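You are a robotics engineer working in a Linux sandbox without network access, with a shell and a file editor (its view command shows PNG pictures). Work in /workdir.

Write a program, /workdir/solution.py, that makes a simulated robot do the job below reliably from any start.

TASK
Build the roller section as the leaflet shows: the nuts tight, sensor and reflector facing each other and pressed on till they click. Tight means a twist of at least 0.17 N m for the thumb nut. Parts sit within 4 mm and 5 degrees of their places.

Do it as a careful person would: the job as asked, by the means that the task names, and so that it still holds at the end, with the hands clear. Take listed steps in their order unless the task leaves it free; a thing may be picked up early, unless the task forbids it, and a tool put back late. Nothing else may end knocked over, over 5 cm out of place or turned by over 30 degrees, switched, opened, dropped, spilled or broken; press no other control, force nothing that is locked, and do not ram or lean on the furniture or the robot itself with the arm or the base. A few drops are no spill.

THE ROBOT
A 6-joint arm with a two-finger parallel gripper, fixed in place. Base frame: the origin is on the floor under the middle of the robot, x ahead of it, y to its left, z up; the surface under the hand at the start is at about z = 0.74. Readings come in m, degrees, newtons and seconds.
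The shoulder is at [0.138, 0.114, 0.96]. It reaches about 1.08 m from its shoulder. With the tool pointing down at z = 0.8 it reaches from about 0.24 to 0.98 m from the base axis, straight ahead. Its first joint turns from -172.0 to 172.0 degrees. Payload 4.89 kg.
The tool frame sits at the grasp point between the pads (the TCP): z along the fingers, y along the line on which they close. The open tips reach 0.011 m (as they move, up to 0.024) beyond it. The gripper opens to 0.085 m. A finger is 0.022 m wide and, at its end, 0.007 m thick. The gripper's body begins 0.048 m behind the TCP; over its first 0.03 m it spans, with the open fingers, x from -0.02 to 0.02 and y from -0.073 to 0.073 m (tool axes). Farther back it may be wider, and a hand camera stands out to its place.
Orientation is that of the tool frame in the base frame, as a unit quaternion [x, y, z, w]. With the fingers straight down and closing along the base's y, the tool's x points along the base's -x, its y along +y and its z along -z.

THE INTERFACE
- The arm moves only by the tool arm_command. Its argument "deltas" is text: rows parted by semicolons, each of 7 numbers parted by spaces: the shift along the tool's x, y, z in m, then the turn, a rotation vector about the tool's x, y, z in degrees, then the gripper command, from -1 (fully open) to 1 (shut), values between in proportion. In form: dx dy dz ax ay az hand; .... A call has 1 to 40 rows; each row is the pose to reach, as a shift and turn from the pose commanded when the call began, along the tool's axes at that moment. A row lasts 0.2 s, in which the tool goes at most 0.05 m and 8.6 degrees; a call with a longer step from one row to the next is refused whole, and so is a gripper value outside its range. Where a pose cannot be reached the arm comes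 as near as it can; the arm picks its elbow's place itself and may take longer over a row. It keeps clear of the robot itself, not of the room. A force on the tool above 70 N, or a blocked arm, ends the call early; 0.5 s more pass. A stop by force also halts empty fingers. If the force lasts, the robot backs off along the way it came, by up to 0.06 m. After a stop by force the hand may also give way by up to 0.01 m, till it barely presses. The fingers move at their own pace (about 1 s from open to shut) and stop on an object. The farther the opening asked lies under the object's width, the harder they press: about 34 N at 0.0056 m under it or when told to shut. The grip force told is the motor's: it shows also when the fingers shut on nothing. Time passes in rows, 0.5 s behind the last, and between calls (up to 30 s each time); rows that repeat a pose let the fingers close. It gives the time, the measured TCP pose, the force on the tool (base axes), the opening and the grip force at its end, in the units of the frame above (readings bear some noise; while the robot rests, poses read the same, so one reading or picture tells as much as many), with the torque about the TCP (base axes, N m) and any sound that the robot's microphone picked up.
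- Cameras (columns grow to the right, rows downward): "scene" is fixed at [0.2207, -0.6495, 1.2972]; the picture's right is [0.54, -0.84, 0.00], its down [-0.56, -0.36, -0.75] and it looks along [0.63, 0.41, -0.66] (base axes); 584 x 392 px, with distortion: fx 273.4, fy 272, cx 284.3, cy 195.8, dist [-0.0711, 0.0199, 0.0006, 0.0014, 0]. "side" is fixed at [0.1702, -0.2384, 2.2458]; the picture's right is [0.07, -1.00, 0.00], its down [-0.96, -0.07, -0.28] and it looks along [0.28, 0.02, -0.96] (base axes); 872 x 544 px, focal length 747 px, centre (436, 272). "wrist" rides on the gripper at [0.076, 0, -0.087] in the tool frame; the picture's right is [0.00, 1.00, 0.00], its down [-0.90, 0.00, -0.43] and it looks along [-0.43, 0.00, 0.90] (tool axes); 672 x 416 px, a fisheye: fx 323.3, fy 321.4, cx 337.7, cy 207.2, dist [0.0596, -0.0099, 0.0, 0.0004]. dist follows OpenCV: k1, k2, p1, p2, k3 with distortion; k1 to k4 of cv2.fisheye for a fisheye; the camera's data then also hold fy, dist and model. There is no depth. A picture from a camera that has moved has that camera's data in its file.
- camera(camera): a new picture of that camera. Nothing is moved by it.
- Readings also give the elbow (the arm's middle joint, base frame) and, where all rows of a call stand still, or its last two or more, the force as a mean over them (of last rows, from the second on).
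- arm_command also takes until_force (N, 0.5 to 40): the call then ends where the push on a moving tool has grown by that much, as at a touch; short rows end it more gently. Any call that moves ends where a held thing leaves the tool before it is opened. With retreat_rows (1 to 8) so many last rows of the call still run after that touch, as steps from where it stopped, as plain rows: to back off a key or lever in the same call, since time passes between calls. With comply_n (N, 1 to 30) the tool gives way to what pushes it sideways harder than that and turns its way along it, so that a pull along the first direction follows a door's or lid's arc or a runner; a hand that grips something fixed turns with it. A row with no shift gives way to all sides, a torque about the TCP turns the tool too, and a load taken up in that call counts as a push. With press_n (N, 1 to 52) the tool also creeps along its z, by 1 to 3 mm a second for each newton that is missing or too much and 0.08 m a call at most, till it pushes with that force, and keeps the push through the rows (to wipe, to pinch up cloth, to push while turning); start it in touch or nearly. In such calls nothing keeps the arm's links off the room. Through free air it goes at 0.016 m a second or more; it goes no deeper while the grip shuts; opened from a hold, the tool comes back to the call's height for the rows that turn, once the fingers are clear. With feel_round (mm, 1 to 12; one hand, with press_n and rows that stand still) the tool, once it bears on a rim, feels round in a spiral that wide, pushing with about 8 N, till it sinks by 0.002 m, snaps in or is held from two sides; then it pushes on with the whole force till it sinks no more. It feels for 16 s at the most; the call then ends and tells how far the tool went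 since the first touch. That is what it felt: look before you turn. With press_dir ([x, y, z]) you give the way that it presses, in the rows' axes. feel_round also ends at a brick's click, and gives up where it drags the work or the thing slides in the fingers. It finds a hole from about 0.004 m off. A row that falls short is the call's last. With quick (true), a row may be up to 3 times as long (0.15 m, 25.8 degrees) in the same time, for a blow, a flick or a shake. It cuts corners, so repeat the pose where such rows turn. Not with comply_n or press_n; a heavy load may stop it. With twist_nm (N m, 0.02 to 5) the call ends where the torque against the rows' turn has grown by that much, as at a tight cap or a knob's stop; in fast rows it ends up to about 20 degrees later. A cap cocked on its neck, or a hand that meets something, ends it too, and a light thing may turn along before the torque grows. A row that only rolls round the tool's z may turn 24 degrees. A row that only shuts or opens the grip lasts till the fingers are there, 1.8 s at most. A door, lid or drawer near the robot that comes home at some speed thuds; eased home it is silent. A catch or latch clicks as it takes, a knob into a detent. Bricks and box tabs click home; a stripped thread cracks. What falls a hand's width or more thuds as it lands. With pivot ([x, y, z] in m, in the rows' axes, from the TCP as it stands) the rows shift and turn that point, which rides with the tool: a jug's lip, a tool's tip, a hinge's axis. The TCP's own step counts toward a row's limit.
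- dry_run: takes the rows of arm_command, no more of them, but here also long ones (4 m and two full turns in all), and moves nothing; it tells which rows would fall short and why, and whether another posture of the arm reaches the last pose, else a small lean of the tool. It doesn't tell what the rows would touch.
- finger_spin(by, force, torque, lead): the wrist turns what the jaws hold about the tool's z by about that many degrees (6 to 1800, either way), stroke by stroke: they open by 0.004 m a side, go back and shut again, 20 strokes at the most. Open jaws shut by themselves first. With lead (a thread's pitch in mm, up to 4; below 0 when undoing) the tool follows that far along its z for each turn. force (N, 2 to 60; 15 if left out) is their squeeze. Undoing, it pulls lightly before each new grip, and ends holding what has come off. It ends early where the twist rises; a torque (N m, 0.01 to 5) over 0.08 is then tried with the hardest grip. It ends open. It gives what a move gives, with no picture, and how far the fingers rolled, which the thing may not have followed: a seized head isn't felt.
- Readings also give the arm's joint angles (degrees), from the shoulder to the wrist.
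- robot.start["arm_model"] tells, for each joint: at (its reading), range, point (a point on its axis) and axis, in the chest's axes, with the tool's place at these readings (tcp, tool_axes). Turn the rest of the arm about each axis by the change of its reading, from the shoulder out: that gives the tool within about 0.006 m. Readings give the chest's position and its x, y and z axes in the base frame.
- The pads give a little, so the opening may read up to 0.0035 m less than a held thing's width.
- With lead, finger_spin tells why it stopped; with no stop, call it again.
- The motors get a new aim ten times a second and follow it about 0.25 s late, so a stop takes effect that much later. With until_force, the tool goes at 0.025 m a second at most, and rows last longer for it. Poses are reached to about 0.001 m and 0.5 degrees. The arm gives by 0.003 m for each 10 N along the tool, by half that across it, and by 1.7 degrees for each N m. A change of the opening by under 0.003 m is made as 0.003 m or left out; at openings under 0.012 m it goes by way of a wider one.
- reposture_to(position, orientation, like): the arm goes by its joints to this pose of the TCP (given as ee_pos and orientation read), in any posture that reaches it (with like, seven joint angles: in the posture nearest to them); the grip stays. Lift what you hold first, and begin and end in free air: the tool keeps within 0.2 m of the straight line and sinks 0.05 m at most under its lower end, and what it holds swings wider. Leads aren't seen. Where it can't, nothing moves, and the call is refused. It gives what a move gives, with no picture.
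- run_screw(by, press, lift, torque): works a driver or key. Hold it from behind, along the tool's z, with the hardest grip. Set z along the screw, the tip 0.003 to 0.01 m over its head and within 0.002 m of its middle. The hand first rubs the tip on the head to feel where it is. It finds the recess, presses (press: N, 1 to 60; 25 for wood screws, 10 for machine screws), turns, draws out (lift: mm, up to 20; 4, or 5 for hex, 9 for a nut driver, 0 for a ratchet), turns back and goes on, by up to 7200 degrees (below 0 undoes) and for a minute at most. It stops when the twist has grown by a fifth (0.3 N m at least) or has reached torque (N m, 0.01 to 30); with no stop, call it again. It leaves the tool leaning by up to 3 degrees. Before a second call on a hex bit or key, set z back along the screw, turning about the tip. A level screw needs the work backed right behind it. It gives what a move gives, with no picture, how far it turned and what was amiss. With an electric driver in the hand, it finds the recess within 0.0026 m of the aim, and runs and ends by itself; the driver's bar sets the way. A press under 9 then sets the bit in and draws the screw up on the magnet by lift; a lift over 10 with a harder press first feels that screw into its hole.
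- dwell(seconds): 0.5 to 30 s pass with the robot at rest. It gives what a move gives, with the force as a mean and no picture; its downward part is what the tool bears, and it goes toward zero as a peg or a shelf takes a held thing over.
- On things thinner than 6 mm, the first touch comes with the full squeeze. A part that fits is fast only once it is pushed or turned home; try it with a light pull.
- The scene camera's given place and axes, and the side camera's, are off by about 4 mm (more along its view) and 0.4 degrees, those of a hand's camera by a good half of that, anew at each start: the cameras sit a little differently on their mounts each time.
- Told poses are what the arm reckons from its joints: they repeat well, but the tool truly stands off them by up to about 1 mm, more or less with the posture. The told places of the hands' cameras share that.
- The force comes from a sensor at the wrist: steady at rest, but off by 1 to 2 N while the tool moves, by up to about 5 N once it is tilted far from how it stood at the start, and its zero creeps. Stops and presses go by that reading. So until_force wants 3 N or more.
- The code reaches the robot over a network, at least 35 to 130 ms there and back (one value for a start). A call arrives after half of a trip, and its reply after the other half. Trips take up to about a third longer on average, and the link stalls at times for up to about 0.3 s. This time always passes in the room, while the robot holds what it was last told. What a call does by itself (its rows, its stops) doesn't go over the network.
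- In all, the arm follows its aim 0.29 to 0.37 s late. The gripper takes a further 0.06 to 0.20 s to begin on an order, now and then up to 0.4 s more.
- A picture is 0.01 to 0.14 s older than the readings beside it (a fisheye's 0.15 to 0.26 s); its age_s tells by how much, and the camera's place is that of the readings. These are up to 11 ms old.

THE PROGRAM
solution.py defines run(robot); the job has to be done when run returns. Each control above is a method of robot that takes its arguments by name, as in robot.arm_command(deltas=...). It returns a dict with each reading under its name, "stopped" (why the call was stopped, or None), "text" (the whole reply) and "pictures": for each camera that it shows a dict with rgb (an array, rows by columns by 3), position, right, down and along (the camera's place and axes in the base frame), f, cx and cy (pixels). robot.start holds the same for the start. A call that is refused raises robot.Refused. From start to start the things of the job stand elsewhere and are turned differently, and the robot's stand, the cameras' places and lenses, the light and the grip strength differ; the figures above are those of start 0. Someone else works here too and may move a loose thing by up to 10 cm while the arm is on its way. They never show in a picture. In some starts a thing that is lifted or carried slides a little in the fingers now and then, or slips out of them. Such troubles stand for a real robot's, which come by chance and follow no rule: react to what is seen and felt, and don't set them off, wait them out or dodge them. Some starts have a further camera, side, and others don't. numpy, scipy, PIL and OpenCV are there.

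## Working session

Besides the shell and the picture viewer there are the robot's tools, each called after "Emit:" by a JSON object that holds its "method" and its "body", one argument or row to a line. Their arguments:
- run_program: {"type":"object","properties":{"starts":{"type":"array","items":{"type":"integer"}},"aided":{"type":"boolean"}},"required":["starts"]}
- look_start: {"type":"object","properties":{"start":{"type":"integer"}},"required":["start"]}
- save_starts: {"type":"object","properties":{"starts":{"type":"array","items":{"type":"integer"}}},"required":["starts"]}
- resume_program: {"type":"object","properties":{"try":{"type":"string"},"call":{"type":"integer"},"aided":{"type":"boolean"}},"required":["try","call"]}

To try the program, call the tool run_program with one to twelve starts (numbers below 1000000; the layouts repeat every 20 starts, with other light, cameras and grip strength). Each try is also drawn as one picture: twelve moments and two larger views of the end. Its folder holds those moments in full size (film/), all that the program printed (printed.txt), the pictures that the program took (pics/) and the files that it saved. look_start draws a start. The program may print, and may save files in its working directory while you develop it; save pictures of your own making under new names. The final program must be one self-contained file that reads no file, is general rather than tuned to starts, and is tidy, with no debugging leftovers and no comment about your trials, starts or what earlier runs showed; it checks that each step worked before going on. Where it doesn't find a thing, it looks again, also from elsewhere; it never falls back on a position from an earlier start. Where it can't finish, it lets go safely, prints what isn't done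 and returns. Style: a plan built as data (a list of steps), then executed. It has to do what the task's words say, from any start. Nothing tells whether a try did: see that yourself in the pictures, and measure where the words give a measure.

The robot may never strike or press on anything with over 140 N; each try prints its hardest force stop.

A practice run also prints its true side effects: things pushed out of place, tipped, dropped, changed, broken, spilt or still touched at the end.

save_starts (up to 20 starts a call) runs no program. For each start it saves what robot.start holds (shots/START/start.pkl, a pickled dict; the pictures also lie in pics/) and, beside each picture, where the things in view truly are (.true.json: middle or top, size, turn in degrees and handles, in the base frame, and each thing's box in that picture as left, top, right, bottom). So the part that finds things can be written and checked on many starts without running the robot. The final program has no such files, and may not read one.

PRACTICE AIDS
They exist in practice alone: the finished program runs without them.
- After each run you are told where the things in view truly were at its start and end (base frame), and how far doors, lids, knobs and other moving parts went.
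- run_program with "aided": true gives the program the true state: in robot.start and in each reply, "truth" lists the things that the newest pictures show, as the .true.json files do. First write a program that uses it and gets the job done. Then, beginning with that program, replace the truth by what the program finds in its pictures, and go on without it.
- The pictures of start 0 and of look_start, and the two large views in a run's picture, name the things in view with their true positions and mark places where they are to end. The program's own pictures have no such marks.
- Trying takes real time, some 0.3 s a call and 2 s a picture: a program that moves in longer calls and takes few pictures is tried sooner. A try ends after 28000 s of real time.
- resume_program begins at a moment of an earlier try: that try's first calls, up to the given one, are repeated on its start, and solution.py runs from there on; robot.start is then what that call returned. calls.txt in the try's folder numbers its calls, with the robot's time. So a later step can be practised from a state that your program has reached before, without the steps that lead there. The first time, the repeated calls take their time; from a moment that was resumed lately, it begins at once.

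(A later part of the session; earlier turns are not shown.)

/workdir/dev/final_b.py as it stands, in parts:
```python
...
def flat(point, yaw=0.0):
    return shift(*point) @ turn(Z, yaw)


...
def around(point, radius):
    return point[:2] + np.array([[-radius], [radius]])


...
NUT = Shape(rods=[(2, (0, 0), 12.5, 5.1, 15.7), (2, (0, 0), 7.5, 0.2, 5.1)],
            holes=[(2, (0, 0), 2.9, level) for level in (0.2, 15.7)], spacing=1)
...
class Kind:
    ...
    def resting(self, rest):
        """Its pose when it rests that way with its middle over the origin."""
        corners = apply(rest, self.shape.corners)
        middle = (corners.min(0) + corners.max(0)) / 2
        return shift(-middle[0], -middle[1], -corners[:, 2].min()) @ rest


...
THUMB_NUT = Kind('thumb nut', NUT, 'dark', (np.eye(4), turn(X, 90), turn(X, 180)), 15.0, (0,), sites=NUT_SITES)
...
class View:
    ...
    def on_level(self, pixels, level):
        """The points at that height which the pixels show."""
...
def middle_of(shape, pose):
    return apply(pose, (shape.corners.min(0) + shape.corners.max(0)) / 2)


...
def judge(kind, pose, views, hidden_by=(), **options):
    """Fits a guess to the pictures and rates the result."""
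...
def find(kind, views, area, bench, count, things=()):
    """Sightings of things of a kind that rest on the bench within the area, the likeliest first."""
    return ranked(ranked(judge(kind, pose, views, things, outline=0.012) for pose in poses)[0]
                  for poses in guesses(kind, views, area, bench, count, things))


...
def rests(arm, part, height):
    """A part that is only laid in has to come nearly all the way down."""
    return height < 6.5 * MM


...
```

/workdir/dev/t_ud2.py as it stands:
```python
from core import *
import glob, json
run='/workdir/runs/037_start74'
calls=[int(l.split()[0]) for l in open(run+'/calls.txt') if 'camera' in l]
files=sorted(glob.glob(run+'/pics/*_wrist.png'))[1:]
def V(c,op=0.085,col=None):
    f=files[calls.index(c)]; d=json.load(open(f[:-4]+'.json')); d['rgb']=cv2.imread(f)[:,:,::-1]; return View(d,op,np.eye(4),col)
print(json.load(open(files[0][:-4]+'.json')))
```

```bash
cd /workdir; cat src/i_worker.py src/j_job.py
```

```text
# ---------------------------------------------------------------- looking, carrying, picking up

# Where the camera goes to see the whole bench: x, y and the tool's lean.
OVERVIEWS = (((0.62, 0.22, -14), (0.62, -0.08, -14), (0.44, -0.40, -18), (0.60, -0.45, -10), (0.66, -0.42, 10),
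              (0.66, -0.08, 8)),
             ((0.70, 0.25, 5), (0.46, 0.15, -20), (0.44, -0.15, -20), (0.42, -0.55, -15), (0.58, -0.52, 10),
              (0.72, -0.25, 5)))
OVERVIEW_HEIGHT = 0.45


def eye_pose(eye, yaw, lean):
    return hand_pose(eye, yaw, lean) @ shift(*-CAMERA)


class Worker:
    """The arm, its camera and what is known of the bench."""

    def __init__(self, robot, kit):
        self.robot, self.kit = robot, kit
        self.arm = Arm(robot)
        self.scene = Scene(self.arm.kinematics)
        self.stations = itertools.cycle(OVERVIEWS)
        self.mount, self.bench_colour = np.eye(4), None
        self.rack = self.part = self.grip = self.held = self.site = None
        self.slack = FULL_OPENING

    def look(self):
        picture = self.robot.camera(camera='wrist')['pictures']['wrist']
        view = View(picture, self.arm.opening, self.mount, self.bench_colour)
        self.bench_colour = view.bench_colour
        keep_state(self)  # dev
        return view

    def travel(self, goal):
        arm, scene = self.arm, self.scene
        if self.part:
            load = apply(self.held, self.part.kind.shape.hull)
            waypoints, pace = scene.low_route(arm.pose, goal, arm.opening, load), dict(step=0.025, swing=5.0)
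        else:
            waypoints, pace = scene.route(arm.pose, goal, arm.opening), {}
        if waypoints is None:
            raise Setback('there is no free way for the hand')
        if not arm.move(*waypoints, **pace):
            raise Setback('the arm was stopped on its way')

    def look_from(self, poses):
        """Views from those of the poses that the arm gets to."""
        views = []
        for pose in poses:
            if self.scene.admits(pose, FULL_OPENING, 0.02) and self.scene.route(self.arm.pose, pose, FULL_OPENING):
                self.travel(pose)
                views.append(self.look())
        return views

    def overview(self):
        return self.look_from(eye_pose((x, y, self.scene.level + OVERVIEW_HEIGHT), 0.4 * heading((x, y)), lean)
                              for x, y, lean in next(self.stations))

    def look_round(self, point, yaws, height, aside=0.3):
        """Views of a point from several sides, leaning towards the robot where that is too far."""
        poses = []
        for yaw in yaws:
            tries = (flat(point, heading(point)) @ turn(Y, -lean) @ turn(Z, yaw)
                     @ eye_pose((-aside * height, 0, height), 0, 0) for lean in (0, 15, -15, 30, 40))
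            poses += itertools.islice((pose for pose in tries if self.scene.admits(pose, FULL_OPENING, 0.02)), 1)
        return self.look_from(poses)

    def search(self, what, finder, views):
        """What the finder makes of these views, or else of new ones from other places, which then replace them."""
        for again in (False, True, True):
            if again:
                views[:] = self.overview()
            found = finder(views)
            if found:
                return found[0]
        raise Setback('the %s cannot be found' % what)

    def frames_in(self, views):
        sightings = find(THE_FRAME, views, self.scene.area, self.scene.level, 2)
        trace('frames', [(s.pose[:2, 3], s.likeness, s.support) for s in sightings])  # dev
        return [sighting.pose for sighting in sightings if sighting.support > 0.3]

    def survey(self):
        """Finds the frame, calibrates the camera on it, and finds everything else."""
        scene = self.scene
        self.arm.set_opening(FULL_OPENING)
        views = self.overview()
        scene.area = find_bench(views, scene.level)
        scene.frame = self.search('frame', self.frames_in, views)
        leaflet = self.search('leaflet', lambda seen: [s.pose for s in find_leaflet(seen, scene.area, scene.level)
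                                                       if s.support > 0.3], views)
        scene.fixtures = [(LEAFLET, leaflet)]
        close = self.look_round(scene.frame[:3, 3], (30, 110, -130, -50), 0.31, 0.16)
        if len(close) < 2:
            raise Setback('the frame cannot be seen from close by')
        rough = fit(FRAME, scene.frame, close, outline=0.01).pose
        rough = flat((*rough[:2, 3], scene.level), heading(rough[:, 0]))
        mount, scene.frame = calibrate(close + best_views(views, FRAME, rough, 3), rough, self.mount)
        trace('mount', untwist(mount) * 1e3, 'frame', scene.frame[:3, 3], heading(scene.frame[:, 0]), [fit(FRAME, scene.frame, [view], search=0).support for view in close])  # dev
        if min(fit(FRAME, scene.frame, [view], search=0).support for view in close) < 0.4:
            raise Setback('the frame is no longer where it was')
        self.mount, self.site = mount, scene.frame[:3, 3]
        for view in views:
            view.pose = view.told @ mount
        rack = self.search('rack', lambda seen: [s.pose for s in find_rack(seen, scene.area, scene.level)
                                                 if s.likeness > 0.88], views)
        scene.fixtures.append((RACK, rack))
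        self.rack = [rack @ shift(x * MM, 0, RACK_LEVEL * MM) for x in SLOTS]
        brake = max(self.rack, key=lambda seat: likeness(BRAKE_ROLLER, seat, best_views(views, ROLLER, seat)))
        scene.loose = [Part(BRAKE_ROLLER if seat is brake else STEEL_ROLLER, seat) for seat in self.rack]
        for kind in dict.fromkeys(self.kit):
            if self.missing(kind):
                self.adopt(kind, find(kind, views, scene.area, scene.level, self.missing(kind) + 2, scene.obstacles()))

    def missing(self, kind):
        """How many parts of a kind are neither on the frame nor at a known place."""
        known = [part.kind for part in self.scene.loose] + [fitted for fitted, _ in self.scene.fitted]
        return self.kit.count(kind) - known.count(kind)

    def adopt(self, kind, sightings):
        """Takes the best sightings that have room to be true for the missing parts of a kind."""
        trace('sightings', kind.name, [(middle_of(kind.shape, s.pose), round(s.pose[2, 2], 1), round(s.likeness, 2), round(s.support, 2), round(s.firmness, 2)) for s in ranked(sightings)[:self.missing(kind) + 1]])  # dev
        for seen in ranked(sightings):
            if self.missing(kind) and seen.sure and self.scene.has_room(kind.shape, seen.pose):
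                self.scene.loose.append(Part(kind, seen.pose))

    def leads(self, kind, views, area, near, count):
        """Sightings of a kind: on the bench in one area, on other things in another, and in empty slots."""
        scene, things = self.scene, self.scene.obstacles()
        sightings = find(kind, views, area, scene.level, count, things)
        fallen = find_fallen(kind, views, near, scene.level, count, things)
        sightings += [polish(kind, seen, views, things) for seen in fallen[:3]]
        slots = self.rack + [scene.frame @ shift(x * MM, 0, AXLE_LEVEL * MM) for x in SLOTS]
        sightings += [judge(kind, slot, views, things) for slot in slots
                      if kind.shape is ROLLER and inside(slot[:3, 3], area) and scene.has_room(ROLLER, slot)]
        return ranked(seen for seen in sightings if seen.likeness > 0.4 and scene.has_room(kind.shape, seen.pose))

    def take_stock(self):
        """Sees what is still where it was, and looks closely at whatever could be a missing part."""
        scene = self.scene
        views = self.look_round(np.r_[self.site[:2], scene.level], (-100, 0, 100), 0.28) + self.overview()
        seen = fit(FRAME, scene.frame, best_views(views, FRAME, scene.frame), hidden_by=scene.assembly())
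        trace('frame again', seen.support)  # dev
        if seen.support < 0.4:
            scene.frame = self.search('frame', self.frames_in, views)
        sightings = [(part, judge(part.kind, part.pose, views, scene.obstacles(part))) for part in scene.loose]
        trace('kept', [(p.kind.name, s.likeness, s.support, s.firmness) for p, s in sightings if not (s.sure and gap(s.pose, p.pose)[0] < 0.004)])  # dev
        scene.loose = [part for part, seen in sightings if seen.sure and gap(seen.pose, part.pose)[0] < 0.004]
        for kind in [kind for kind in dict.fromkeys(self.kit) if self.missing(kind)]:
            visited, count = [], self.missing(kind) + 2
            leads = self.leads(kind, views, scene.area, around(self.site, 0.25), count)
            trace('leads', kind.name, [(middle_of(kind.shape, s.pose), round(s.pose[2, 2], 1), round(s.likeness, 2), round(s.support, 2), round(s.firmness, 2)) for s in leads[:4]])  # dev
            for point in (middle_of(kind.shape, lead.pose) for lead in leads):
                if self.missing(kind) and len(visited) < count and not any(inside(point, area) for area in visited):
                    visited.append(around(point, 0.02))
                    close = self.look_round(point, (-100, 0, 100), 0.2)
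                    self.adopt(kind, self.leads(kind, close + views, visited[-1], visited[-1], 2))

    def locate(self, part):
        """Measures a loose part from close by."""
        view, others = self.look(), self.scene.obstacles(part)
        seen = judge(part.kind, part.pose, [view], others)
        trace('judged', part.kind.name, (middle_of(part.kind.shape, seen.pose) - part.middle) * 1e3, seen.likeness, seen.support, seen.firmness)  # dev
        if part.kind.shape is not ROLLER:
            found = find(part.kind, [view], around(part.middle, 0.02), self.scene.level, 1, others)
            if found and found[0].merit > seen.merit + 0.1:
                seen = found[0]
                trace('found', (middle_of(part.kind.shape, seen.pose) - part.middle) * 1e3, seen.pose[2, :3], seen.likeness, seen.support)  # dev
        sketch('locate', view, [(part.kind.shape, seen.pose)])  # dev
        if seen.support < 0.35 or seen.likeness < 0.6:
            self.scene.loose.remove(part)
            raise Setback('the %s is no longer where it was' % part.kind.name)
        part.pose = seen.pose

    def approach(self, part, seats):
        """Brings the open hand over a part; gives the next move on the part's way to one of the seats."""
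        self.arm.jaws, self.site = -1.0, part.middle
        for _ in range(4):
            transfer, expected = self.scene.transfer(part, seats), part.pose
            if transfer is None:
                raise Setback('the hand cannot get at the %s' % part.kind.name)
            self.travel(transfer.grip.pose @ shift(z=-HOVER))
            self.locate(part)
            distance, angle = gap(expected, part.pose)
            if distance < 0.004 and angle < 4:
                transfer.grip.pose = part.pose @ inverse(expected) @ transfer.grip.pose
                return transfer
        raise Setback('the %s looks different each time' % part.kind.name)

    def straddle(self, part, pose, opening):
        """Lowers the open fingers round a part and sees that it is still there."""
        arm, self.slack = self.arm, opening
        arm.set_opening(opening)
        above = pose @ shift(z=-0.035)
        arm.move(above)
        arm.settle(above, 0.4 * MM, 0.4)
        if not arm.feel(pose[:3, 3] - arm.pose[:3, 3], 8):
            raise Setback('a finger met something beside the %s' % part.kind.name)
        view = self.look()
        others = [thing for thing in self.scene.obstacles() if gap(thing[1], part.pose)[0] > 0.01]
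        seen = judge(part.kind, part.pose, [view], others)
        trace('between', part.kind.name, (middle_of(part.kind.shape, seen.pose) - part.middle) * 1e3, gap(seen.pose, part.pose)[1], seen.likeness, seen.support, seen.firmness)  # dev
        sketch('between', view, [(part.kind.shape, seen.pose)])  # dev
        if seen.likeness < 0.55 or seen.firmness < 0.15 or gap(seen.pose, part.pose)[0] > 0.004:
            raise Setback('the %s has been moved' % part.kind.name)

    def pick(self, part, grip):
        arm = self.arm
        trace('grip', part.kind.name, math.degrees(math.acos(min(1, -grip.pose[2, 2]))), grip.roll, grip.width, grip.pose[:3, 3])  # dev
        self.scene.loose.remove(part)
        self.grip, self.held = grip, grip.held
        self.straddle(part, grip.pose, grip.opening)
        arm.set_opening(0)
        trace('shut', arm.opening)  # dev
        if not -0.0035 < arm.opening - grip.width < (0.009 if grip.roll else 0.003):
            raise Setback('the fingers did not shut squarely on the %s' % part.kind.name)
        self.part, arm.holding = part, grip.width
        if not arm.move(raised(arm.pose, LIFT), step=0.005, until_force=9):
            self.part, arm.holding = None, 0.0
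            raise Setback('the %s does not come free' % part.kind.name)

    def measure_held(self, view):
        """Finds how the part sits in the fingers; tells whether that could be made out."""
        shape, pads = self.part.kind.shape, self.arm.pose @ shift(z=tip_reach(self.arm.opening) - 0.008)
        expected = inverse(pads) @ self.arm.pose @ self.held
        result = still = fit(shape, pads @ expected, [view], HELD_STILL, pads, search=0)
        if still.support < 0.68 or still.firmness < 0.55:
            slides = [shift(x * MM, 0, z * MM) @ turn(Y, tilt) @ expected
                      for x, z, tilt in itertools.product((-6, 0, 6), (-4, 4), (-18, -10, -5, 0, 5, 10, 18))]
            trials = [fit(shape, pads @ slide, [view], HELD_SLID, pads, search=0.004) for slide in slides]

            def worth(trial):
                distance, angle = gap(pads @ expected, trial.pose)
                return trial.support + trial.firmness - 0.1 * (trial is not still) - 8 * distance - 0.01 * angle

            result = max([still] + trials, key=worth)
        trace('held', self.part.kind.name, *[x for r in (still, result) for x in (untwist(inverse(pads) @ r.pose @ inverse(expected)) * 1e3, r.support, r.firmness)], '' if result is still else 'SLID')  # dev
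        self.held = inverse(self.arm.pose) @ result.pose
        true_held(self, pads, expected)  # dev
        sketch('held', view, [(shape, result.pose)])  # dev
        return result.support > 0.35

    def measure_frame(self, view, hidden_by=()):
        """Measures the frame near the hand; tells whether it still stands where it stood."""
        scene = self.scene
        pivot = shift(*self.arm.pose[:2, 3], scene.level + RAIL_TOP * MM)
        result = fit(FRAME, scene.frame, [view], FRAME_PLAY, pivot, [*scene.assembly(), *hidden_by])
        trace('frame', untwist(inverse(pivot) @ result.pose @ inverse(scene.frame) @ pivot) * 1e3, result.support, result.firmness)  # dev
        if result.support > 0.4:
            scene.frame = result.pose
        return result.support > 0.4

    def release(self):
        """Opens the fingers and draws them back."""
        self.part, self.site = None, self.arm.pose[:3, 3]
        self.arm.set_opening(self.slack)
        self.arm.move(self.arm.pose @ shift(z=-0.05), step=0.01)

    def put_down(self, spot):
        """Lowers the held part to that pose until it touches, and lets go."""
        part, arm = self.part, self.arm

        def above():
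            poses = [raised(spot @ inverse(held), 0.03) for held in (self.held, self.grip.held)]
            return poses[0] if arm.kinematics.reaches(poses[0]) and poses[0][2, 2] < -0.45 else poses[1]

        self.travel(above())
        self.measure_held(self.look())
        arm.move(above(), step=0.01)
        arm.feel(-0.04 * Z, 4)
        trace('put down', (arm.pose - spot @ inverse(self.held))[:3, 3] * 1e3)  # dev
        self.release()
        part.pose = spot
        self.scene.loose.append(part)

    def drag(self, part, transfer):
        """Presses the shut finger tips on a part's ridge and draws them along."""
        arm = self.arm
        arm.set_opening(0)
        arm.move(transfer.grip.pose, step=0.02, until_force=5)
        if arm.feel(-0.014 * Z, 4):
            raise Setback('the %s is not under the fingers' % part.kind.name)
        trace('ridge', (arm.pose - transfer.grip.pose)[:3, 3] * 1e3)  # dev
        arm.send(arm.path([shift(*transfer.drag) @ arm.pose], step=0.001), press_n=5)
        trace('dragged', (arm.pose - transfer.grip.pose)[:3, 3] * 1e3)  # dev
        arm.move(raised(arm.pose, 0.05), step=0.01)
        arm.set_opening(FULL_OPENING)
        part.pose = transfer.spot

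    def fetch(self, kind, seats):
        """Ends with a part of that kind in the hand; gives the seat that it can go on as it is held."""
        parts = [part for part in self.scene.loose if part.kind is kind]
        if not parts:
            raise Setback('there is no %s in sight' % kind.name)
        goal = apply(self.scene.frame, seats[0][:3, 3])
        parts.sort(key=lambda part: np.linalg.norm(part.middle - goal) - 20 * part.middle[2])
        part = next((part for part in parts if self.scene.transfer(part, seats)), parts[0])
        for _ in range(6):
            transfer = self.approach(part, seats)
            if transfer.drag is not None:
                self.drag(part, transfer)
                continue
            self.pick(part, transfer.grip)
            if transfer.seat is not None:
                return transfer.seat
            self.put_down(transfer.spot)
        raise Setback('the %s cannot be gripped as it has to be' % kind.name)

    def free_hand(self):
        """Puts a held part back where it came from, and lifts the open hand clear of everything."""
        arm = self.arm
        if self.part:
            self.site = arm.pose[:3, 3]
        if arm.holding and arm.move(raised(arm.pose, 0.02), step=0.005, until_force=6):
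            self.put_down(self.part.pose)
        elif 0.002 < arm.opening < 0.07:
            self.release()
        self.part = None
        heights = [height for height in (0.02, 0.04, 0.06) if arm.kinematics.reaches(raised(arm.pose, height))]
        arm.move(raised(arm.pose, max(heights, default=0.0)), step=0.02)
        arm.set_opening(FULL_OPENING)


# ---------------------------------------------------------------- the job

RETRIES = 6
THREAD = 6          # mm that a nut travels from its thread's start until it is tight
PITCH = 0.8         # mm
TIGHT = 0.25        # N m, with a margin over what counts as tight


@dataclass
class Way:
    """How a kind of part goes onto its seat, in mm and degrees."""
    hover: float        # the height over the seat from which the camera checks part and frame
    entry: float        # the height at which it is lined up, just clear of what takes it
    within: float       # how closely it is lined up
    degrees: float
    takes: object       # what makes it stay once it touches, and tells whether it does
    yaws: tuple = (0,)  # the turns about the upright under which the part is the same


@dataclass
class Step:
    name: str
    action: object
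    kind: Kind
    seat: np.ndarray
    way: Way = None


def rests(arm, part, height):
    """A part that is only laid in has to come nearly all the way down."""
    return height < 6.5 * MM


def catches(arm, part, height):
    """A nut is given a first turn and has to hold against a light pull; if not, it is felt onto its stud."""
    def holds():
        axis = shift(*apply(arm.pose, part[:3, 3]))
        arm.move(axis @ turn(Z, -40) @ inverse(axis) @ arm.pose)
        return not arm.feel(0.004 * Z, 5)

    if holds():
        return True
    arm.send([arm.pose] * 2, press_n=8, feel_round=4)
    arm.send([arm.pose] * 4, press_n=1)
    return holds()


def clicks(arm, part, height):
    """A post is pressed on until it clicks; if it doesn't, it is felt onto its peg and pressed harder."""
    arm.sounds = ''
    for rows, options in ((12, dict(press_n=22)), (2, dict(press_n=26, feel_round=3)), (12, dict(press_n=32))):
        if 'snap' not in arm.sounds:
            arm.send([arm.pose] * rows, **options)
    trace('pressed', arm.force, arm.sounds)  # dev
    arm.send([arm.pose] * 8, press_n=2)
    return 'snap' in arm.sounds


def sits(worker, kind, seat, views):
    """The sighting of a part on that seat of the frame, if the views show it there."""
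    scene = worker.scene
    place = scene.frame @ seat
    others = [thing for thing in scene.obstacles() if thing[0] is FRAME or gap(thing[1], place)[0] > 0.01]
    seen = judge(kind, place, views, others, spread=ON_SEAT)
    trace('seated', kind.name, untwist(inverse(place) @ seen.pose) * 1e3, seen.likeness, seen.support, seen.firmness)  # dev
    sketch('seated', best_views(views, kind.shape, place)[0], [(kind.shape, seen.pose)])  # dev
    distance, angle = gap(place, seen.pose)
    if seen.support > 0.4 and seen.firmness > 0.25 and seen.likeness > 0.55 and distance < 3 * MM and angle < 3:
        return seen
    return None


def confirm(worker, kind, seat):
    """Sees whether a part sits on its seat: from where the hand is, or else from other sides."""
    scene = worker.scene
    view = worker.look()
    worker.measure_frame(view, [(kind.shape, scene.frame @ seat)])
    if not sits(worker, kind, seat, [view]):
        worker.free_hand()
        views = worker.look_round(apply(scene.frame, seat[:3, 3]), (-80, 0, 80), 0.21)
        if not sits(worker, kind, seat, views + [view]):
            return False
    scene.fitted = [entry for entry in scene.fitted if gap(entry[1], seat)[0] > 0.01] + [(kind, seat)]
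    return True


def place(worker, step):
    """Fetches a part, lowers it onto its seat until it stays there, lets go and checks it."""
    arm, scene, way = worker.arm, worker.scene, step.way
    seat = worker.fetch(step.kind, [step.seat @ turn(Z, yaw) for yaw in way.yaws])
    for _ in range(3):
        worker.travel(raised(scene.frame @ seat @ inverse(worker.held), way.hover * MM))
        view = worker.look()
        if not worker.measure_held(view):
            raise Setback('the %s cannot be made out in the fingers' % step.kind.name)
        if not worker.measure_frame(view, [(step.kind.shape, arm.pose @ worker.held)]):
            raise Setback('the frame is no longer where it was')
        home = scene.frame @ seat @ inverse(worker.held)
        entry = raised(home, way.entry * MM)
        if not (arm.kinematics.reaches(home, 0.5) and scene.admits(entry, arm.opening, 0.0)):
            raise Setback('the %s has slid too far in the fingers' % step.kind.name)
        arm.move(entry, step=0.01)
        arm.settle(entry, way.within * MM, way.degrees, worker.held[:3, 3])
        arm.feel(-(way.entry + 4) * MM * Z, 5)
        trace('touch', step.kind.name, (arm.pose - home)[:3, 3] * 1e3)  # dev
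        if way.takes(arm, worker.held, arm.pose[2, 3] - home[2, 3]) or not arm.feel(way.entry * MM * Z, 7):
            break
        trace('NOT TAKEN')  # dev
    else:
        raise Setback('the %s does not go onto its seat' % step.kind.name)
    worker.release()
    if not confirm(worker, step.kind, step.seat):
        raise Setback('the %s does not sit in its place' % step.kind.name)


def tighten(worker, step):
    """Grips a nut that is on its stud and spins it down until the twist rises."""
    arm, scene = worker.arm, worker.scene
    tool = next(scene.spinning_grips(apply(scene.frame, step.seat[:3, 3]), arm.pose), None)
    if tool is None:
        raise Setback('the hand cannot get at the nut')
    worker.travel(raised(tool, 0.04))
    view = worker.look()
    worker.measure_frame(view)
    seen = ranked(judge(THUMB_NUT, scene.frame @ raised(step.seat, share * THREAD * MM), [view], spread=ON_STUD)
                  for share in (1, 0.5, 0))[0]
    trace('on stud', (seen.pose - scene.frame @ step.seat)[:3, 3] * 1e3, seen.likeness, seen.support)  # dev
    tool[:3, 3] = seen.pose[:3, 3] + (tip_reach(0.025) + 3.5 * MM) * Z
    worker.straddle(Part(THUMB_NUT, seen.pose), tool, 0.04)
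    for _ in range(4):
        reply = arm.take(worker.robot.finger_spin(by=1800, force=15, torque=TIGHT, lead=PITCH))
        trace('rolled', reply['fingers rolled'])  # dev
        tight = 'rose to the torque' in str(reply['stopped'])
        if reply['stopped']:
            break
    worker.release()
    if not tight or not confirm(worker, THUMB_NUT, step.seat):
        raise Setback('the nut is not tight yet')


def make_plan():
    rolling = Way(hover=30, entry=17, within=0.5, degrees=0.25, takes=rests, yaws=(0, 180))
    guiding = Way(hover=30, entry=19, within=0.3, degrees=0.1, takes=rests)
    threading = Way(hover=34, entry=7, within=0.3, degrees=1, takes=catches, yaws=tuple(range(0, 360, 30)))
    pressing = Way(hover=45, entry=17, within=0.3, degrees=0.3, takes=clicks)

    def at(x, y, z):
        return shift(x * MM, y * MM, z * MM)

    plan = [Step('brake roller', place, BRAKE_ROLLER, at(BRAKE_SLOT, 0, AXLE_LEVEL), rolling)]
    for n, x in enumerate([x for x in SLOTS if x != BRAKE_SLOT], 1):
        plan.append(Step('steel roller %d' % n, place, STEEL_ROLLER, at(x, 0, AXLE_LEVEL), rolling))
    for n, yaw in enumerate((0, 180), 1):
        plan.append(Step('side guide %d' % n, place, SIDE_GUIDE, turn(Z, yaw) @ at(0, 93, RAIL_TOP), guiding))
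    for n, (x, y) in enumerate(STUDS, 1):
        plan.append(Step('thumb nut %d' % n, place, THUMB_NUT, at(x, y, RAIL_TOP + FLANGE + THREAD), threading))
        plan.append(Step('tightening nut %d' % n, tighten, THUMB_NUT, at(x, y, RAIL_TOP + FLANGE)))
    plan.append(Step('sensor', place, BEAM_SENSOR, at(0, PEG_Y, BAR_TOP), pressing))
    plan.append(Step('reflector', place, THE_REFLECTOR, at(0, -PEG_Y, BAR_TOP), pressing))
    return plan


def mend(worker, step):
    """Takes a step up again after a setback, unless its part has come to sit in its place after all."""
    worker.free_hand()
    at_seat = np.linalg.norm((worker.site - apply(worker.scene.frame, step.seat[:3, 3]))[:2]) < 0.1
    if not (step.action is place and at_seat and worker.missing(step.kind) and confirm(worker, step.kind, step.seat)):
        worker.take_stock()
        step.action(worker, step)


def persist(worker, name, first, again=None):
    """Does a thing, and after each setback tries again; tells whether it got done."""
    for action in [first] + [again or first] * RETRIES:
        trace('STEP', name)  # dev
        try:
            action()
            return True
        except (Setback, ValueError, worker.robot.Refused) as setback:
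            trace('SETBACK', setback)  # dev
            print('%s: %s' % (name, setback))
    return False


def carry_out(worker, step):
    return persist(worker, step.name, lambda: step.action(worker, step), lambda: mend(worker, step))


def run(robot):
    plan = make_plan()
    worker = Worker(robot, [step.kind for step in plan if step.action is place])
    if persist(worker, 'survey', worker.survey):
        while plan and carry_out(worker, plan[0]):
            plan.pop(0)
    persist(worker, 'clearing the hand', worker.free_hand)
    print('Not done: ' + ', '.join(step.name for step in plan) if plan else 'The roller section is built.')
```

```bash
cd /workdir; cat src/d_view.py; cat dev/core.py; cat dev/t_ud.py; sed -n 295,345p runs/037_start74/calls.txt | cut -c1-150; cat runs/037_start74/printed.txt
```

```text
# ---------------------------------------------------------------- pictures

# The left finger's outline in the wrist picture (columns from the middle, rows) by the opening.
FINGER_OPENINGS = (0.0, 0.040, 0.085)
FINGER_OUTLINES = np.array([
    [(0, 236), (0, 280), (0, 345), (0, 420), (258, 420), (100, 307), (42, 303), (35, 252), (18, 236)],
    [(48, 239), (46, 278), (63, 345), (60, 420), (279, 420), (166, 307), (106, 300), (94, 260), (68, 239)],
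    [(110, 254), (103, 290), (128, 355), (96, 420), (303, 420), (246, 326), (172, 316), (158, 283), (131, 254)]])


class View:
    """A wrist picture with the place it was taken from."""

    def __init__(self, picture, opening, mount, bench_colour=None):
        self.rgb = np.ascontiguousarray(picture['rgb'])
        self.told = shift(*picture['position'])
        axes = np.array([picture['right'], picture['down'], picture['along']]).T
        self.told[:3, :3] = Rotation.from_matrix(axes).as_matrix()
        self.pose = self.told @ mount
        self.focal = np.array([picture['f'], picture['fy']])
        self.centre = np.array([picture['cx'], picture['cy']])
        self.lens = np.array(picture['dist'], float)
        self.soft = np.sqrt(cv2.GaussianBlur(self.rgb.astype(np.float32), (0, 0), 0.7) + 6.0)
        self.clear = self._clear_of_hand(opening)
        logs = np.log(cv2.GaussianBlur(self.rgb.astype(np.float32), (0, 0), 1.0) + 8)
        tones = np.dstack([logs[..., 0] - logs[..., 1], logs[..., 2] - logs[..., 1], logs.mean(2)])
        warmth = tones[..., 0] - tones[..., 1]
        bench = tones[self.clear & (tones[..., 0] > 0.05) & (warmth > 0.25) & (warmth < 1.1)]
        self.bench_colour = np.median(bench, axis=0) if bench_colour is None else bench_colour
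        self.colours = self._colours(*np.moveaxis(tones - self.bench_colour, 2, 0))

    @staticmethod
    def _colours(red, blue, light):
        """Masks by colour, from the tones against those of the bench, which shadows leave alone."""
        grey = (blue - red > 0.24) & (red > -0.5) & (red < 0.0) & (blue > 0.07) & (blue < 0.55)
        return dict(solid=np.hypot(red, blue) > 0.16, grey=grey, steel=grey & (light > -0.4),
                    dark=grey & (light < -0.2), black=light < -1.0,
                    blue=(red < -0.3) & (blue > 0.47), green=(red < -0.5) & (blue < 0.15),
                    yellow=(blue < -0.3) & (abs(red) < 0.4), red=(red > 0.28) & (blue > -0.05))

    def _clear_of_hand(self, opening):
        rows, columns = self.rgb.shape[:2]
        outline = np.apply_along_axis(lambda v: np.interp(opening, FINGER_OPENINGS, v), 0, FINGER_OUTLINES)
        hand = np.zeros((rows, columns), np.uint8)
        for side in (-1, 1):
            cv2.fillPoly(hand, [np.int32(outline * (side, 1) + (self.centre[0], 0))], 1)
        hand[394:, 200:-200] = 1
        hand = cv2.dilate(hand, cv2.getStructuringElement(cv2.MORPH_ELLIPSE, (19, 19)))
        v, u = np.mgrid[:rows, :columns]
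        clear = (hand == 0) & (np.hypot(u - self.centre[0], v - self.centre[1]) < 368)
        clear[:3] = clear[-3:] = clear[:, :3] = clear[:, -3:] = False
        return clear

    @property
    def eye(self):
        return self.pose[:3, 3]

    def _bend(self, angle):
        return angle * (1 + np.polyval(np.r_[self.lens[::-1], 0], angle * angle))

    def pixels(self, local):
        """Where points given in the camera's own axes show."""
        radius = np.hypot(local[..., 0], local[..., 1]) + 1e-12
        scale = self._bend(np.minimum(np.arctan2(radius, local[..., 2]), 1.6)) / radius
        return self.centre + self.focal * local[..., :2] * scale[..., None]

    def project(self, points):
        return self.pixels(apply(inverse(self.pose), points))

    def on_level(self, pixels, level):
        """The points at that height which the pixels show."""
        offset = (np.asarray(pixels, float) - self.centre) / self.focal
        radius = np.linalg.norm(offset, axis=-1, keepdims=True) + 1e-12
        angles = np.linspace(0, 1.6, 400)
        angle = np.interp(radius, self._bend(angles), angles)
        rays = np.concatenate([offset / radius * np.sin(angle), np.cos(angle)], -1) @ self.pose[:3, :3].T
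        return self.eye + rays * (level - self.eye[2]) / np.minimum(rays[..., 2:], -1e-3)

    def shows(self, pixels, colour=None):
        mask = self.clear & self.colours[colour] if colour else self.clear
        return sample(mask.view(np.uint8), pixels, cv2.INTER_NEAREST) > 0

    def grain(self, point):
        """How much of a thing at that point one pixel covers."""
        return np.linalg.norm(point - self.eye) / self.focal[0]


def sample(image, pixels, mode=cv2.INTER_LINEAR):
    """The image's values at an array of pixel positions; zero outside the picture."""
    listed = np.float32(pixels).reshape(-1, 2)
    grid = np.zeros((len(listed) // 1024 + 1, 1024, 2), np.float32)
    grid.reshape(-1, 2)[:len(listed)] = listed
    values = cv2.remap(image, grid, None, mode).reshape(-1, *image.shape[2:])
    return values[:len(listed)].reshape(*pixels.shape[:-1], *image.shape[2:])


@dataclass
class Matches:
    """Points of a drawing, each with the edge found in a picture along its normal."""
    points: np.ndarray
    normals: np.ndarray
    targets: np.ndarray
    weights: np.ndarray

    def errors(self, view, seen_from):
        """Pixel errors if the part has the pose seen_from in the camera's axes."""
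        return (view.pixels(apply(seen_from, self.points)) * self.normals).sum(1) - self.targets


def covers(shape, pose, view, points, margin=0.0):
    """Which of the points the thing hides from the camera."""
    local = inverse(pose)
    return shape.depths(apply(local, points), apply(local, view.eye), margin) < 1


def without(view, things):
    """The view with what it shows of those things left out."""
    rows, columns = view.clear.shape
    pixels = np.dstack(np.meshgrid(np.arange(0.5, columns, 2), np.arange(0.5, rows, 2)))
    shown = np.zeros(pixels.shape[:2], np.uint8)
    for shape, pose in things:
        ends = view.on_level(pixels, apply(pose, shape.corners)[:, 2].min())
        shown |= covers(shape, pose, view, ends.reshape(-1, 3), 2 * MM).reshape(shown.shape)
    rest = copy.copy(view)
    rest.clear = view.clear & (cv2.resize(shown, (columns, rows)) == 0)
    return rest


def visible_edges(view, shape, pose, hidden_by):
    """Points on the thing's visible edges, with their pixels and the edges' directions there."""
    points, tangents = shape.edges(apply(inverse(pose), view.eye))
    seen = view.shows(view.project(apply(pose, points)))
    for other, place in hidden_by:
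        seen[seen] = ~covers(other, place, view, apply(pose, points[seen]), 0.7 * MM)
    pixels = view.project(apply(pose, points))
    along = view.project(apply(pose, points + tangents * 0.2 * MM)) - pixels
    seen &= np.linalg.norm(along, axis=1) > 0.03
    return points[seen], pixels[seen], unit(along[seen])


def match_outline(view, shape, pose, reach, hidden_by=()):
    """For each point of the outline, the nearest place across it where the bare bench begins."""
    points, pixels, along = visible_edges(view, shape, pose, hidden_by)
    normals = along[:, ::-1] * (1, -1)
    level = apply(pose, shape.corners)[:, 2].min() - 0.01
    ahead, behind = (covers(shape, pose, view, view.on_level(pixels + k * normals, level)) for k in (2, -2))
    normals[ahead] *= -1
    steps = np.arange(-reach, reach + 1)
    lines = pixels[:, None] + steps[:, None] * normals[:, None]
    solid = view.shows(lines, 'solid')
    merit = (solid[:, :-1] & ~solid[:, 1:] & view.shows(lines[:, 1:])) / (1 + abs(steps[:-1]))
    weights = 1.0 * ((ahead != behind) & merit.any(1))
    return Matches(points, normals, (pixels * normals).sum(1) + steps[merit.argmax(1)], weights)


def match_edges(view, shape, pose, reach, hidden_by=(), floor=0.12):
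    """For each visible edge point, the clearest edge within reach pixels across it."""
    points, pixels, along = visible_edges(view, shape, pose, hidden_by)
    normals = along[:, ::-1] * (1, -1)
    steps = np.arange(-reach - 1.5, reach + 1.6, 0.5)
    lines = pixels[:, None] + steps[:, None] * normals[:, None]
    profile = sum(sample(view.soft, lines + k * along[:, None], cv2.INTER_CUBIC) for k in (-1.2, 0, 1.2)) / 3
    slope = np.sqrt(((profile[:, 2:] - profile[:, :-2]) ** 2).mean(2)) * view.shows(lines[:, 1:-1])
    before, at, after, steps = slope[:, :-2], slope[:, 1:-1], slope[:, 2:], steps[2:-2]
    peaks = (at >= before) & (at > after) & (np.minimum(before, after) > 0) & (at > floor)
    merit = peaks * np.sqrt(at) * np.exp(-0.5 * (steps / (0.6 * reach)) ** 2)
    best = np.arange(len(points)), merit.argmax(1)
    before, at, after = before[best], at[best], after[best]
    offset = steps[best[1]] + 0.25 * (after - before) / np.maximum(2 * at - before - after, 1e-6)
    weights = peaks[best] * np.minimum(at / (5 * floor), 1.0)
    return Matches(points, normals, (pixels * normals).sum(1) + offset * peaks[best], weights)


def solve(errors, start, weights, spread, scale, rounds=4):
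    """Robust least squares; spread tells how far each unknown is expected to be from zero."""
    values = np.array(start, float)
    prior = np.diag(1 / np.square(spread))
    for _ in range(rounds):
        error = errors(values)
        slopes = np.array([errors(values + step) - error for step in np.eye(len(values)) * 1e-6]) / 1e-6
        weighted = slopes * weights / (1 + (error / scale) ** 2) ** 2
        values -= np.linalg.solve(weighted @ slopes.T + prior, weighted @ error + prior @ values)
    return values
import glob,sys
sys.path.insert(0,'/workdir/dev')
exec(compile(''.join(open(f).read() for f in sorted(glob.glob('/workdir/src/*.py'))),'solution','exec'))
from tools import load,pics,stack
np.set_printoptions(precision=4,suppress=True,linewidth=200)
def draw(view,items,sc=2,crop=None,reach=None,gamma=0.8):
    im=cv2.resize((255*(view.rgb[:,:,::-1]/255.)**gamma).astype(np.uint8),None,fx=sc,fy=sc,interpolation=cv2.INTER_CUBIC)
    for shape,pose in items:
        p,t=shape.edges(apply(inverse(pose),view.eye)); uv=view.project(apply(pose,p)); ok=view.shows(uv)
        for (u,v),o in zip(uv,ok):
            cv2.circle(im,(int(round(((u+.5)*sc-.5)*16)),int(round(((v+.5)*sc-.5)*16))),14,(0,255,0) if o else (0,0,255),-1,cv2.LINE_AA,4)
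    if crop is not None:
        if isinstance(crop,int):
            c=view.project(apply(items[0][1],items[0][0].corners.mean(0))); c=np.clip(c,crop,np.array([672,416])-crop).astype(int); crop=(c[0]-crop,c[1]-crop,c[0]+crop,c[1]+crop)
        im=im[crop[1]*sc:crop[3]*sc,crop[0]*sc:crop[2]*sc]
    return im
import json,pickle
def truth(start):
    T={}
    for c in ['side','scene','wrist']:
        for t in json.load(open(f'/workdir/shots/{start%20}/pics/000_{c}.true.json'))['things']: T[(t['name'],tuple(t['centre']))]=t
    out=[]
    for (n,c),t in T.items():
        if n=='roller frame': out.append((n,FRAME,flat((c[0],c[1],0.74),t['yaw'])))
        elif n.endswith('roller'): out.append((n,ROLLER,flat(c,t['yaw'])))
        elif n=='side guide': out.append((n,GUIDE,flat((c[0],c[1],0.74),t['yaw'])))
        elif n=='thumb nut': out.append((n,NUT,flat((c[0],c[1],0.74))))
        elif n=='beam sensor': out.append((n,SENSOR,flat(c,t['yaw'])@turn(X,90)@shift(z=-.045)))
        elif n=='reflector': out.append((n,REFLECTOR,flat(c,t['yaw'])@turn(X,96)@shift(z=-.046)))
    return out
def maskpic(v):
    im=np.zeros_like(v.rgb)
    for k,c in [('solid',(70,70,70)),('grey',(160,160,160)),('dark',(255,0,255)),('blue',(255,80,0)),('green',(0,200,0)),('yellow',(0,220,220)),('red',(0,0,255))]:
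        im[v.colours[k]]=c
    im[~v.clear]//=3
    return im
def trace(*a): print(*a)
def sketch(*a): pass
def true_held(*a): pass
def keep_state(w): pass
KINDS={k.name:k for k in list(globals().values()) if isinstance(k,Kind)}
def rundir(run): return (glob.glob(f'/workdir/runs/{run}') or sorted(glob.glob(f'/workdir/runs/{run}*')))[-1]
def states(run): return pickle.load(open(rundir(run)+'/states.pkl','rb'))
def moment(run,n,mount=None):
    S=states(run); s=S[n]; f=sorted(glob.glob(rundir(run)+'/pics/*wrist.png'))[1+s['k']]
    v=View(load(f),s['opening'],s['mount'] if mount is None else mount,s['colour'])
    sc=Scene(None); sc.frame=s['frame']; sc.area=s['area']; sc.loose=[Part(KINDS[k],p) for k,p in s['loose']]; sc.fitted=[(KINDS[k],p) for k,p in s['fitted']]; sc.fixtures=list(zip((LEAFLET,RACK),s['fixtures']))
    return v,sc,s
def vdict(v):
    return dict(rgb=v.rgb,position=v.eye,right=v.pose[:3,0],down=v.pose[:3,1],along=v.pose[:3,2],dist=v.lens,f=v.focal[0],fy=v.focal[1],cx=v.centre[0],cy=v.centre[1])
import re,os
def remount(run):
    f=rundir(run)+'/mount2.pkl'
    if not os.path.exists(f):
        S=states(run); ns=sorted(S); tr=open(rundir(run)+'/trace.txt').read()
        nm=int(re.search(r'(?m)^ *(\d+) mount',tr)[1]); after=S[[n for n in ns if n>nm][0]]
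        vs=[moment(run,n,after['mount'])[0] for n in ns if n<=nm]; p=after['frame']; p=flat((*p[:2,3],.74),heading(p[:,0]))
        m,p=calibrate(vs[-4:]+best_views(vs[:-4],FRAME,p,3),p,after['mount']); m,p=calibrate(vs[-4:]+best_views(vs[:-4],FRAME,p,3),p,m)
        print(run,untwist(m)*1e3,p[:3,3]); pickle.dump(m,open(f,'wb'))
    return pickle.load(open(f,'rb'))
def calls(run,pat): return [int(x) for x in re.findall(r'(?m)^ *(\d+) '+pat,open(rundir(run)+'/trace.txt').read())]
from core import *
run='019_start0'; S=states(run); ims=[]
p=(0.5679,-0.3552,0.74)
def test(ns):
  vs=[moment(run,n)[0] for n in ns]
  for rest in (THUMB_NUT.rests[0],THUMB_NUT.rests[2]):
    r=fit(NUT,flat(p)@THUMB_NUT.resting(rest),vs)
    print(ns,rest[2,2],middle_of(NUT,r.pose),'l%.2f s%.2f f%.2f'%(likeness(THUMB_NUT,r.pose,vs),r.support,r.firmness))
test((409,413))
test((483,493))
ns=[n for n in sorted(S) if 387<n<=407]
vs=[moment(run,n)[0] for n in ns]
pose=flat(p)
for n,v in zip(ns,vs): print(n,v.eye-p, v.shows(v.project(np.array([p]))), any(v is b for b in best_views(vs,NUT,pose)))
test(ns[:3]); test(ns)
# dimensions
vs=[moment(run,n)[0] for n in (409,413)]
for rc in (7.3,7.5,7.7):
  for h in (5,5.3,5.7,6):
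    for top in (15.7,16):
      sh=Shape(rods=[(2,(0,0),12.5,h,top),(2,(0,0),rc,0.2,h)],holes=[(2,(0,0),2.9,l) for l in (0.2,top)],spacing=1)
      r=fit(sh,flat(p)@shift(z=top*MM)@turn(X,180),vs); print(rc,h,top,'%.2f'%r.support)
295 920.4 s arm_command
296 920.5 s camera
297 922.7 s arm_command
298 922.8 s camera
299 926.1 s arm_command
300 926.2 s camera
301 941.4 s arm_command
302 941.5 s camera
303 945.8 s arm_command
304 945.9 s camera
305 950.3 s arm_command
306 950.4 s camera
307 961.3 s arm_command
308 961.4 s camera
309 963.2 s arm_command
310 964.6 s arm_command
311 965.9 s arm_command
312 970.2 s arm_command
313 970.3 s camera
314 971.9 s arm_command
315 974.6 s arm_command
316 976.8 s arm_command
317 976.9 s camera
318 978.8 s arm_command
319 983.3 s arm_command
320 984.6 s arm_command
321 986.8 s arm_command
322 991.2 s arm_command
323 991.3 s camera
324 993.2 s arm_command
325 994.5 s arm_command
326 995.8 s arm_command
327 1000.1 s arm_command
328 1000.2 s camera
329 1001.6 s arm_command
330 1004.3 s arm_command
331 1009.1 s arm_command
332 1009.2 s camera
333 1011.8 s arm_command
334 1013.1 s arm_command
335 1014.5 s arm_command
336 1015.8 s arm_command
337 1017.1 s arm_command
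338 1018.4 s arm_command
339 1019.8 s arm_command
340 1021.1 s arm_command
341 1023.5 s arm_command
342 1024.6 s arm_command
343 1041.9 s arm_command
344 1043.6 s arm_command
345 1046.0 s arm_command
thumb nut 3: the part slipped out of the fingers
thumb nut 3: the part slipped out of the fingers
thumb nut 3: the thumb nut does not sit in its place
sensor: the sensor is no longer where it was
The roller section is built.
```

```bash
cd /workdir; cat src/b_shapes.py; ls runs | tail -40; ls runs/037_start74 runs/034_start60
```

```text
# ---------------------------------------------------------------- shapes

def prism(outline, axis, low, high):
    """A convex solid: an anticlockwise outline (mm) drawn out along an axis, as planes and edges."""
    u, v = (axis + 1) % 3, (axis + 2) % 3
    ends = np.zeros((2, len(outline), 3))
    ends[:, :, [u, v]] = outline
    ends[0, :, axis], ends[1, :, axis] = low, high
    ends *= MM
    along = np.eye(3)[axis]
    normals = np.vstack([unit(np.cross(np.roll(ends[0], -1, 0) - ends[0], along)), -along, along])
    offsets = (normals * np.vstack([ends[0], ends[0, 0], ends[1, 0]])).sum(1)
    edges = [(end[i - 1], end[i]) for end in ends for i in range(len(outline))] + list(zip(*ends))
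    return normals, offsets, edges


def box(x0, x1, y0, y1, z0, z1):
    return prism([(x0, y0), (x1, y0), (x1, y1), (x0, y1)], 2, z0, z1)


def disc(radius, centre=(0, 0), corners=16):
    angles = np.arange(corners) * 2 * math.pi / corners
    return np.c_[np.cos(angles), np.sin(angles)] * radius + centre


class Shape:
    """A part's drawing: solids that hide things, and points along the edges that pictures show."""

    def __init__(self, solids=(), rods=(), holes=(), spacing=2.0):
        """Rods are (axis, centre, radius, low, high), holes (axis, centre, radius, level), in mm."""
        self.rods = rods
        self.axis = None if solids else np.eye(3)[rods[0][0]]
        self.spacing = spacing * MM
        bodies = list(solids) + [prism(disc(r, c, 12), axis, low, high) for axis, c, r, low, high in rods]
        most = max(len(body[1]) for body in bodies)
        self.normals = np.array([np.resize(body[0], (most, 3)) for body in bodies])
        self.offsets = np.array([np.resize(body[1], most) for body in bodies])
        corners = [np.reshape(body[2], (-1, 3)) for body in bodies]
        self.corners = np.unique(np.vstack(corners), axis=0)
        self.low, self.high = np.array([c.min(0) for c in corners]), np.array([c.max(0) for c in corners])
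        self.hull = np.vstack([self.corners] + [self._line(a, b, 0.008)[0] for body in bodies for a, b in body[2]])
        pieces = [self._creases(a, b) for solid in solids for a, b in solid[2]]
        rims = [(axis, c, r, level) for axis, c, r, low, high in rods for level in (low, high)]
        pieces += [self._rim(*rim) for rim in rims + list(holes)]
        self.points, self.tangents = (np.vstack(column) for column in zip(*pieces))

    def _line(self, a, b, spacing=None):
        count = max(1, int(np.linalg.norm(b - a) / (spacing or self.spacing)))
        points = a + (np.arange(count)[:, None] + 0.5) / count * (b - a)
        return points, np.tile(unit(b - a), (count, 1))

    def _creases(self, a, b):
        """The part of a solid's edge that is still an edge once the solids are joined."""
        points, tangents = self._line(a, b)
        across = np.linalg.svd(tangents[:1])[2][1:]
        ring = disc(0.1 * MM, corners=24) @ cv2.Rodrigues(0.07 * Z)[0][:2, :2] @ across
        filled = self.holds((points[:, None] + ring).reshape(-1, 3)).reshape(len(points), -1).sum(1)
        keep = (abs(filled - 12) > 2) & (filled < 22)
        return points[keep], tangents[keep]

    def _rim(self, axis, centre, radius, level):
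        u, v = (axis + 1) % 3, (axis + 2) % 3
        circle = disc(1.0, corners=max(20, int(2 * math.pi * radius * MM / self.spacing)))
        points, tangents = np.zeros((2, len(circle), 3))
        points[:, [u, v]], points[:, axis] = circle * radius + centre, level
        tangents[:, [v, u]] = circle * (1, -1)
        return points * MM, tangents

    def holds(self, points, margin=0.0):
        near = (points[:, None] > self.low - margin) & (points[:, None] < self.high + margin)
        which, solid = np.nonzero(near.all(2))
        depth = (self.normals[solid] * points[which, None]).sum(2) - self.offsets[solid]
        return np.bincount(which, depth.max(1, initial=-1) < margin, len(points)) > 0

    def depths(self, points, eye, margin=0.0):
        """For each point, the share of the way from eye to it that is clear of this shape."""
        rays = points - eye + 1e-10
        enter, leave = 0.0, 1.0
        for k in range(3):
            first = np.outer(1 / rays[:, k], self.low[:, k] - margin - eye[k])
            second = np.outer(1 / rays[:, k], self.high[:, k] + margin - eye[k])
            enter = np.maximum(enter, np.minimum(first, second))
            leave = np.minimum(leave, np.maximum(first, second))
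        which, solid = np.nonzero(enter < leave)
        slope = np.einsum('nfk,nk->nf', self.normals[solid], rays[which]) + 1e-14
        crossing = (self.offsets + margin - self.normals @ eye)[solid] / slope
        enter = np.where(slope < 0, crossing, 0.0).max(1, initial=0.0)
        leave = np.where(slope > 0, crossing, 1.0).min(1, initial=1.0)
        depths = np.ones(len(points))
        np.minimum.at(depths, which[enter < leave], enter[enter < leave])
        return depths

    def edges(self, eye):
        """Points and directions of the edges and outlines that can be seen from eye."""
        pieces = [(self.points, self.tangents)]
        for axis, centre, radius, low, high in self.rods:
            u, v = (axis + 1) % 3, (axis + 2) % 3
            towards = eye[[u, v]] / MM - centre
            if np.linalg.norm(towards) > 1.2 * radius:
                spread = math.acos(radius / np.linalg.norm(towards))
                for angle in math.atan2(towards[1], towards[0]) + np.array([-spread, spread]):
                    ends = np.zeros((2, 3))
                    ends[:, [u, v]] = np.add(centre, [radius * math.cos(angle), radius * math.sin(angle)])
                    ends[:, axis] = low, high
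                    pieces.append(self._line(*ends * MM))
        points, tangents = (np.vstack(column) for column in zip(*pieces))
        seen = self.depths(points, eye, -0.12 * MM) == 1
        return points[seen], tangents[seen]
023_start56
023_start57
023_start58
023_start59
024_start50
025_start50
026_start50
027_start50
028_start50
029_start50
030_start50
031_start50
032_start50
033_start50
034_start60
034_start61
034_start62
034_start63
034_start64
034_start65
034_start66
034_start67
034_start68
034_start69
034_start70
034_start71
035_start68
036_start68
037_start72
037_start73
037_start74
037_start75
037_start76
037_start77
037_start78
037_start79
037_start80
037_start81
037_start82
037_start83
runs/034_start60:
calls.txt
film
film.png
pics
printed.txt
solution.py

runs/037_start74:
calls.txt
film
film.png
pics
printed.txt
solution.py
```

```bash
cd /workdir/dev; export OMP_NUM_THREADS=1; cat > t_ud3.py <<'E'
exec(open('t_ud2.py').read().replace("print(json","0 and print(json"))
ims=[]
col=None
for c,op in ((308,.085),(313,.04),(317,.023),(323,.085),(328,.04),(332,.023),(415,.085)):
    v=V(c,op); 
    im=cv2.resize((255*(v.rgb[:,:,::-1]/255.)**0.6).astype(np.uint8)[100:330,220:450],None,fx=1.6,fy=1.6,interpolation=cv2.INTER_CUBIC)
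    cv2.putText(im,str(c),(5,20),0,0.7,(0,255,0),2)
    ims.append(im)
ims.append(ims[-1]*0)
cv2.imwrite('/workdir/v/ud3.png',np.vstack([np.hstack(ims[:4]),np.hstack(ims[4:])]))
for c in (308,323,415):
    v=V(c)
    p=v.on_level(np.array([337.,175.]),0.75)
    for s in find(THUMB_NUT,[v],around(p,0.04),0.74,1):
        m=middle_of(NUT,s.pose); print(c,m,s.pose[2,2],s.merit)
        for rest in THUMB_NUT.rests[::2]:
            j=judge(THUMB_NUT,flat((*m[:2],0.74))@THUMB_NUT.resting(rest),[v],outline=0.012)
            j2=judge(THUMB_NUT,flat((*m[:2],0.74))@THUMB_NUT.resting(rest),[v])
            print('   ',rest[2,2],middle_of(NUT,j.pose),'l%.2f s%.2f f%.2f'%(j.likeness,j.support,j.firmness),'| l%.2f s%.2f f%.2f'%(j2.likeness,j2.support,j2.firmness))
E
timeout 300 python3 t_ud3.py
```

```text
308 [ 0.7022 -0.2527  0.7477] -0.9999999999882142 1.4971916442526791
    1.0 [ 0.7022 -0.252   0.7477] l0.84 s0.67 f0.60 | l0.84 s0.66 f0.61
    -1.0 [ 0.7022 -0.2527  0.7477] l0.83 s0.67 f0.65 | l0.83 s0.67 f0.65
308 [ 0.7055 -0.2497  0.7525] 1.4977536158642132e-06 1.0365686559830953
    1.0 [ 0.7023 -0.252   0.7477] l0.84 s0.66 f0.59 | l0.84 s0.50 f0.42
    -1.0 [ 0.7022 -0.2527  0.7477] l0.83 s0.67 f0.65 | l0.63 s0.33 f0.27
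323 [ 0.6975 -0.3029  0.7477] -0.9999999996010608 1.7473904104231133
    1.0 [ 0.696  -0.3017  0.7477] l0.96 s0.69 f0.67 | l0.97 s0.69 f0.67
    -1.0 [ 0.6975 -0.3029  0.7477] l0.98 s0.76 f0.75 | l0.98 s0.75 f0.73
323 [ 0.6974 -0.2977  0.7525] -3.944010495791076e-06 1.2083894670080755
    1.0 [ 0.696  -0.3017  0.7477] l0.97 s0.70 f0.67 | l0.66 s0.30 f0.23
    -1.0 [ 0.6975 -0.3029  0.7477] l0.98 s0.77 f0.75 | l0.59 s0.29 f0.23
415 [0.7958 0.0359 0.7477] 0.999999999927314 1.6045738183080365
    1.0 [0.7958 0.0359 0.7477] l0.88 s0.74 f0.72 | l0.88 s0.72 f0.70
    -1.0 [0.7979 0.036  0.7477] l0.84 s0.45 f0.45 | l0.80 s0.25 f0.20
415 [0.7974 0.0347 0.7525] -3.448139317905281e-06 1.1847197394932927
    1.0 [0.7958 0.0359 0.7477] l0.88 s0.73 f0.71 | l0.88 s0.74 f0.72
    -1.0 [0.7979 0.036  0.7477] l0.84 s0.45 f0.45 | l0.84 s0.44 f0.44
```

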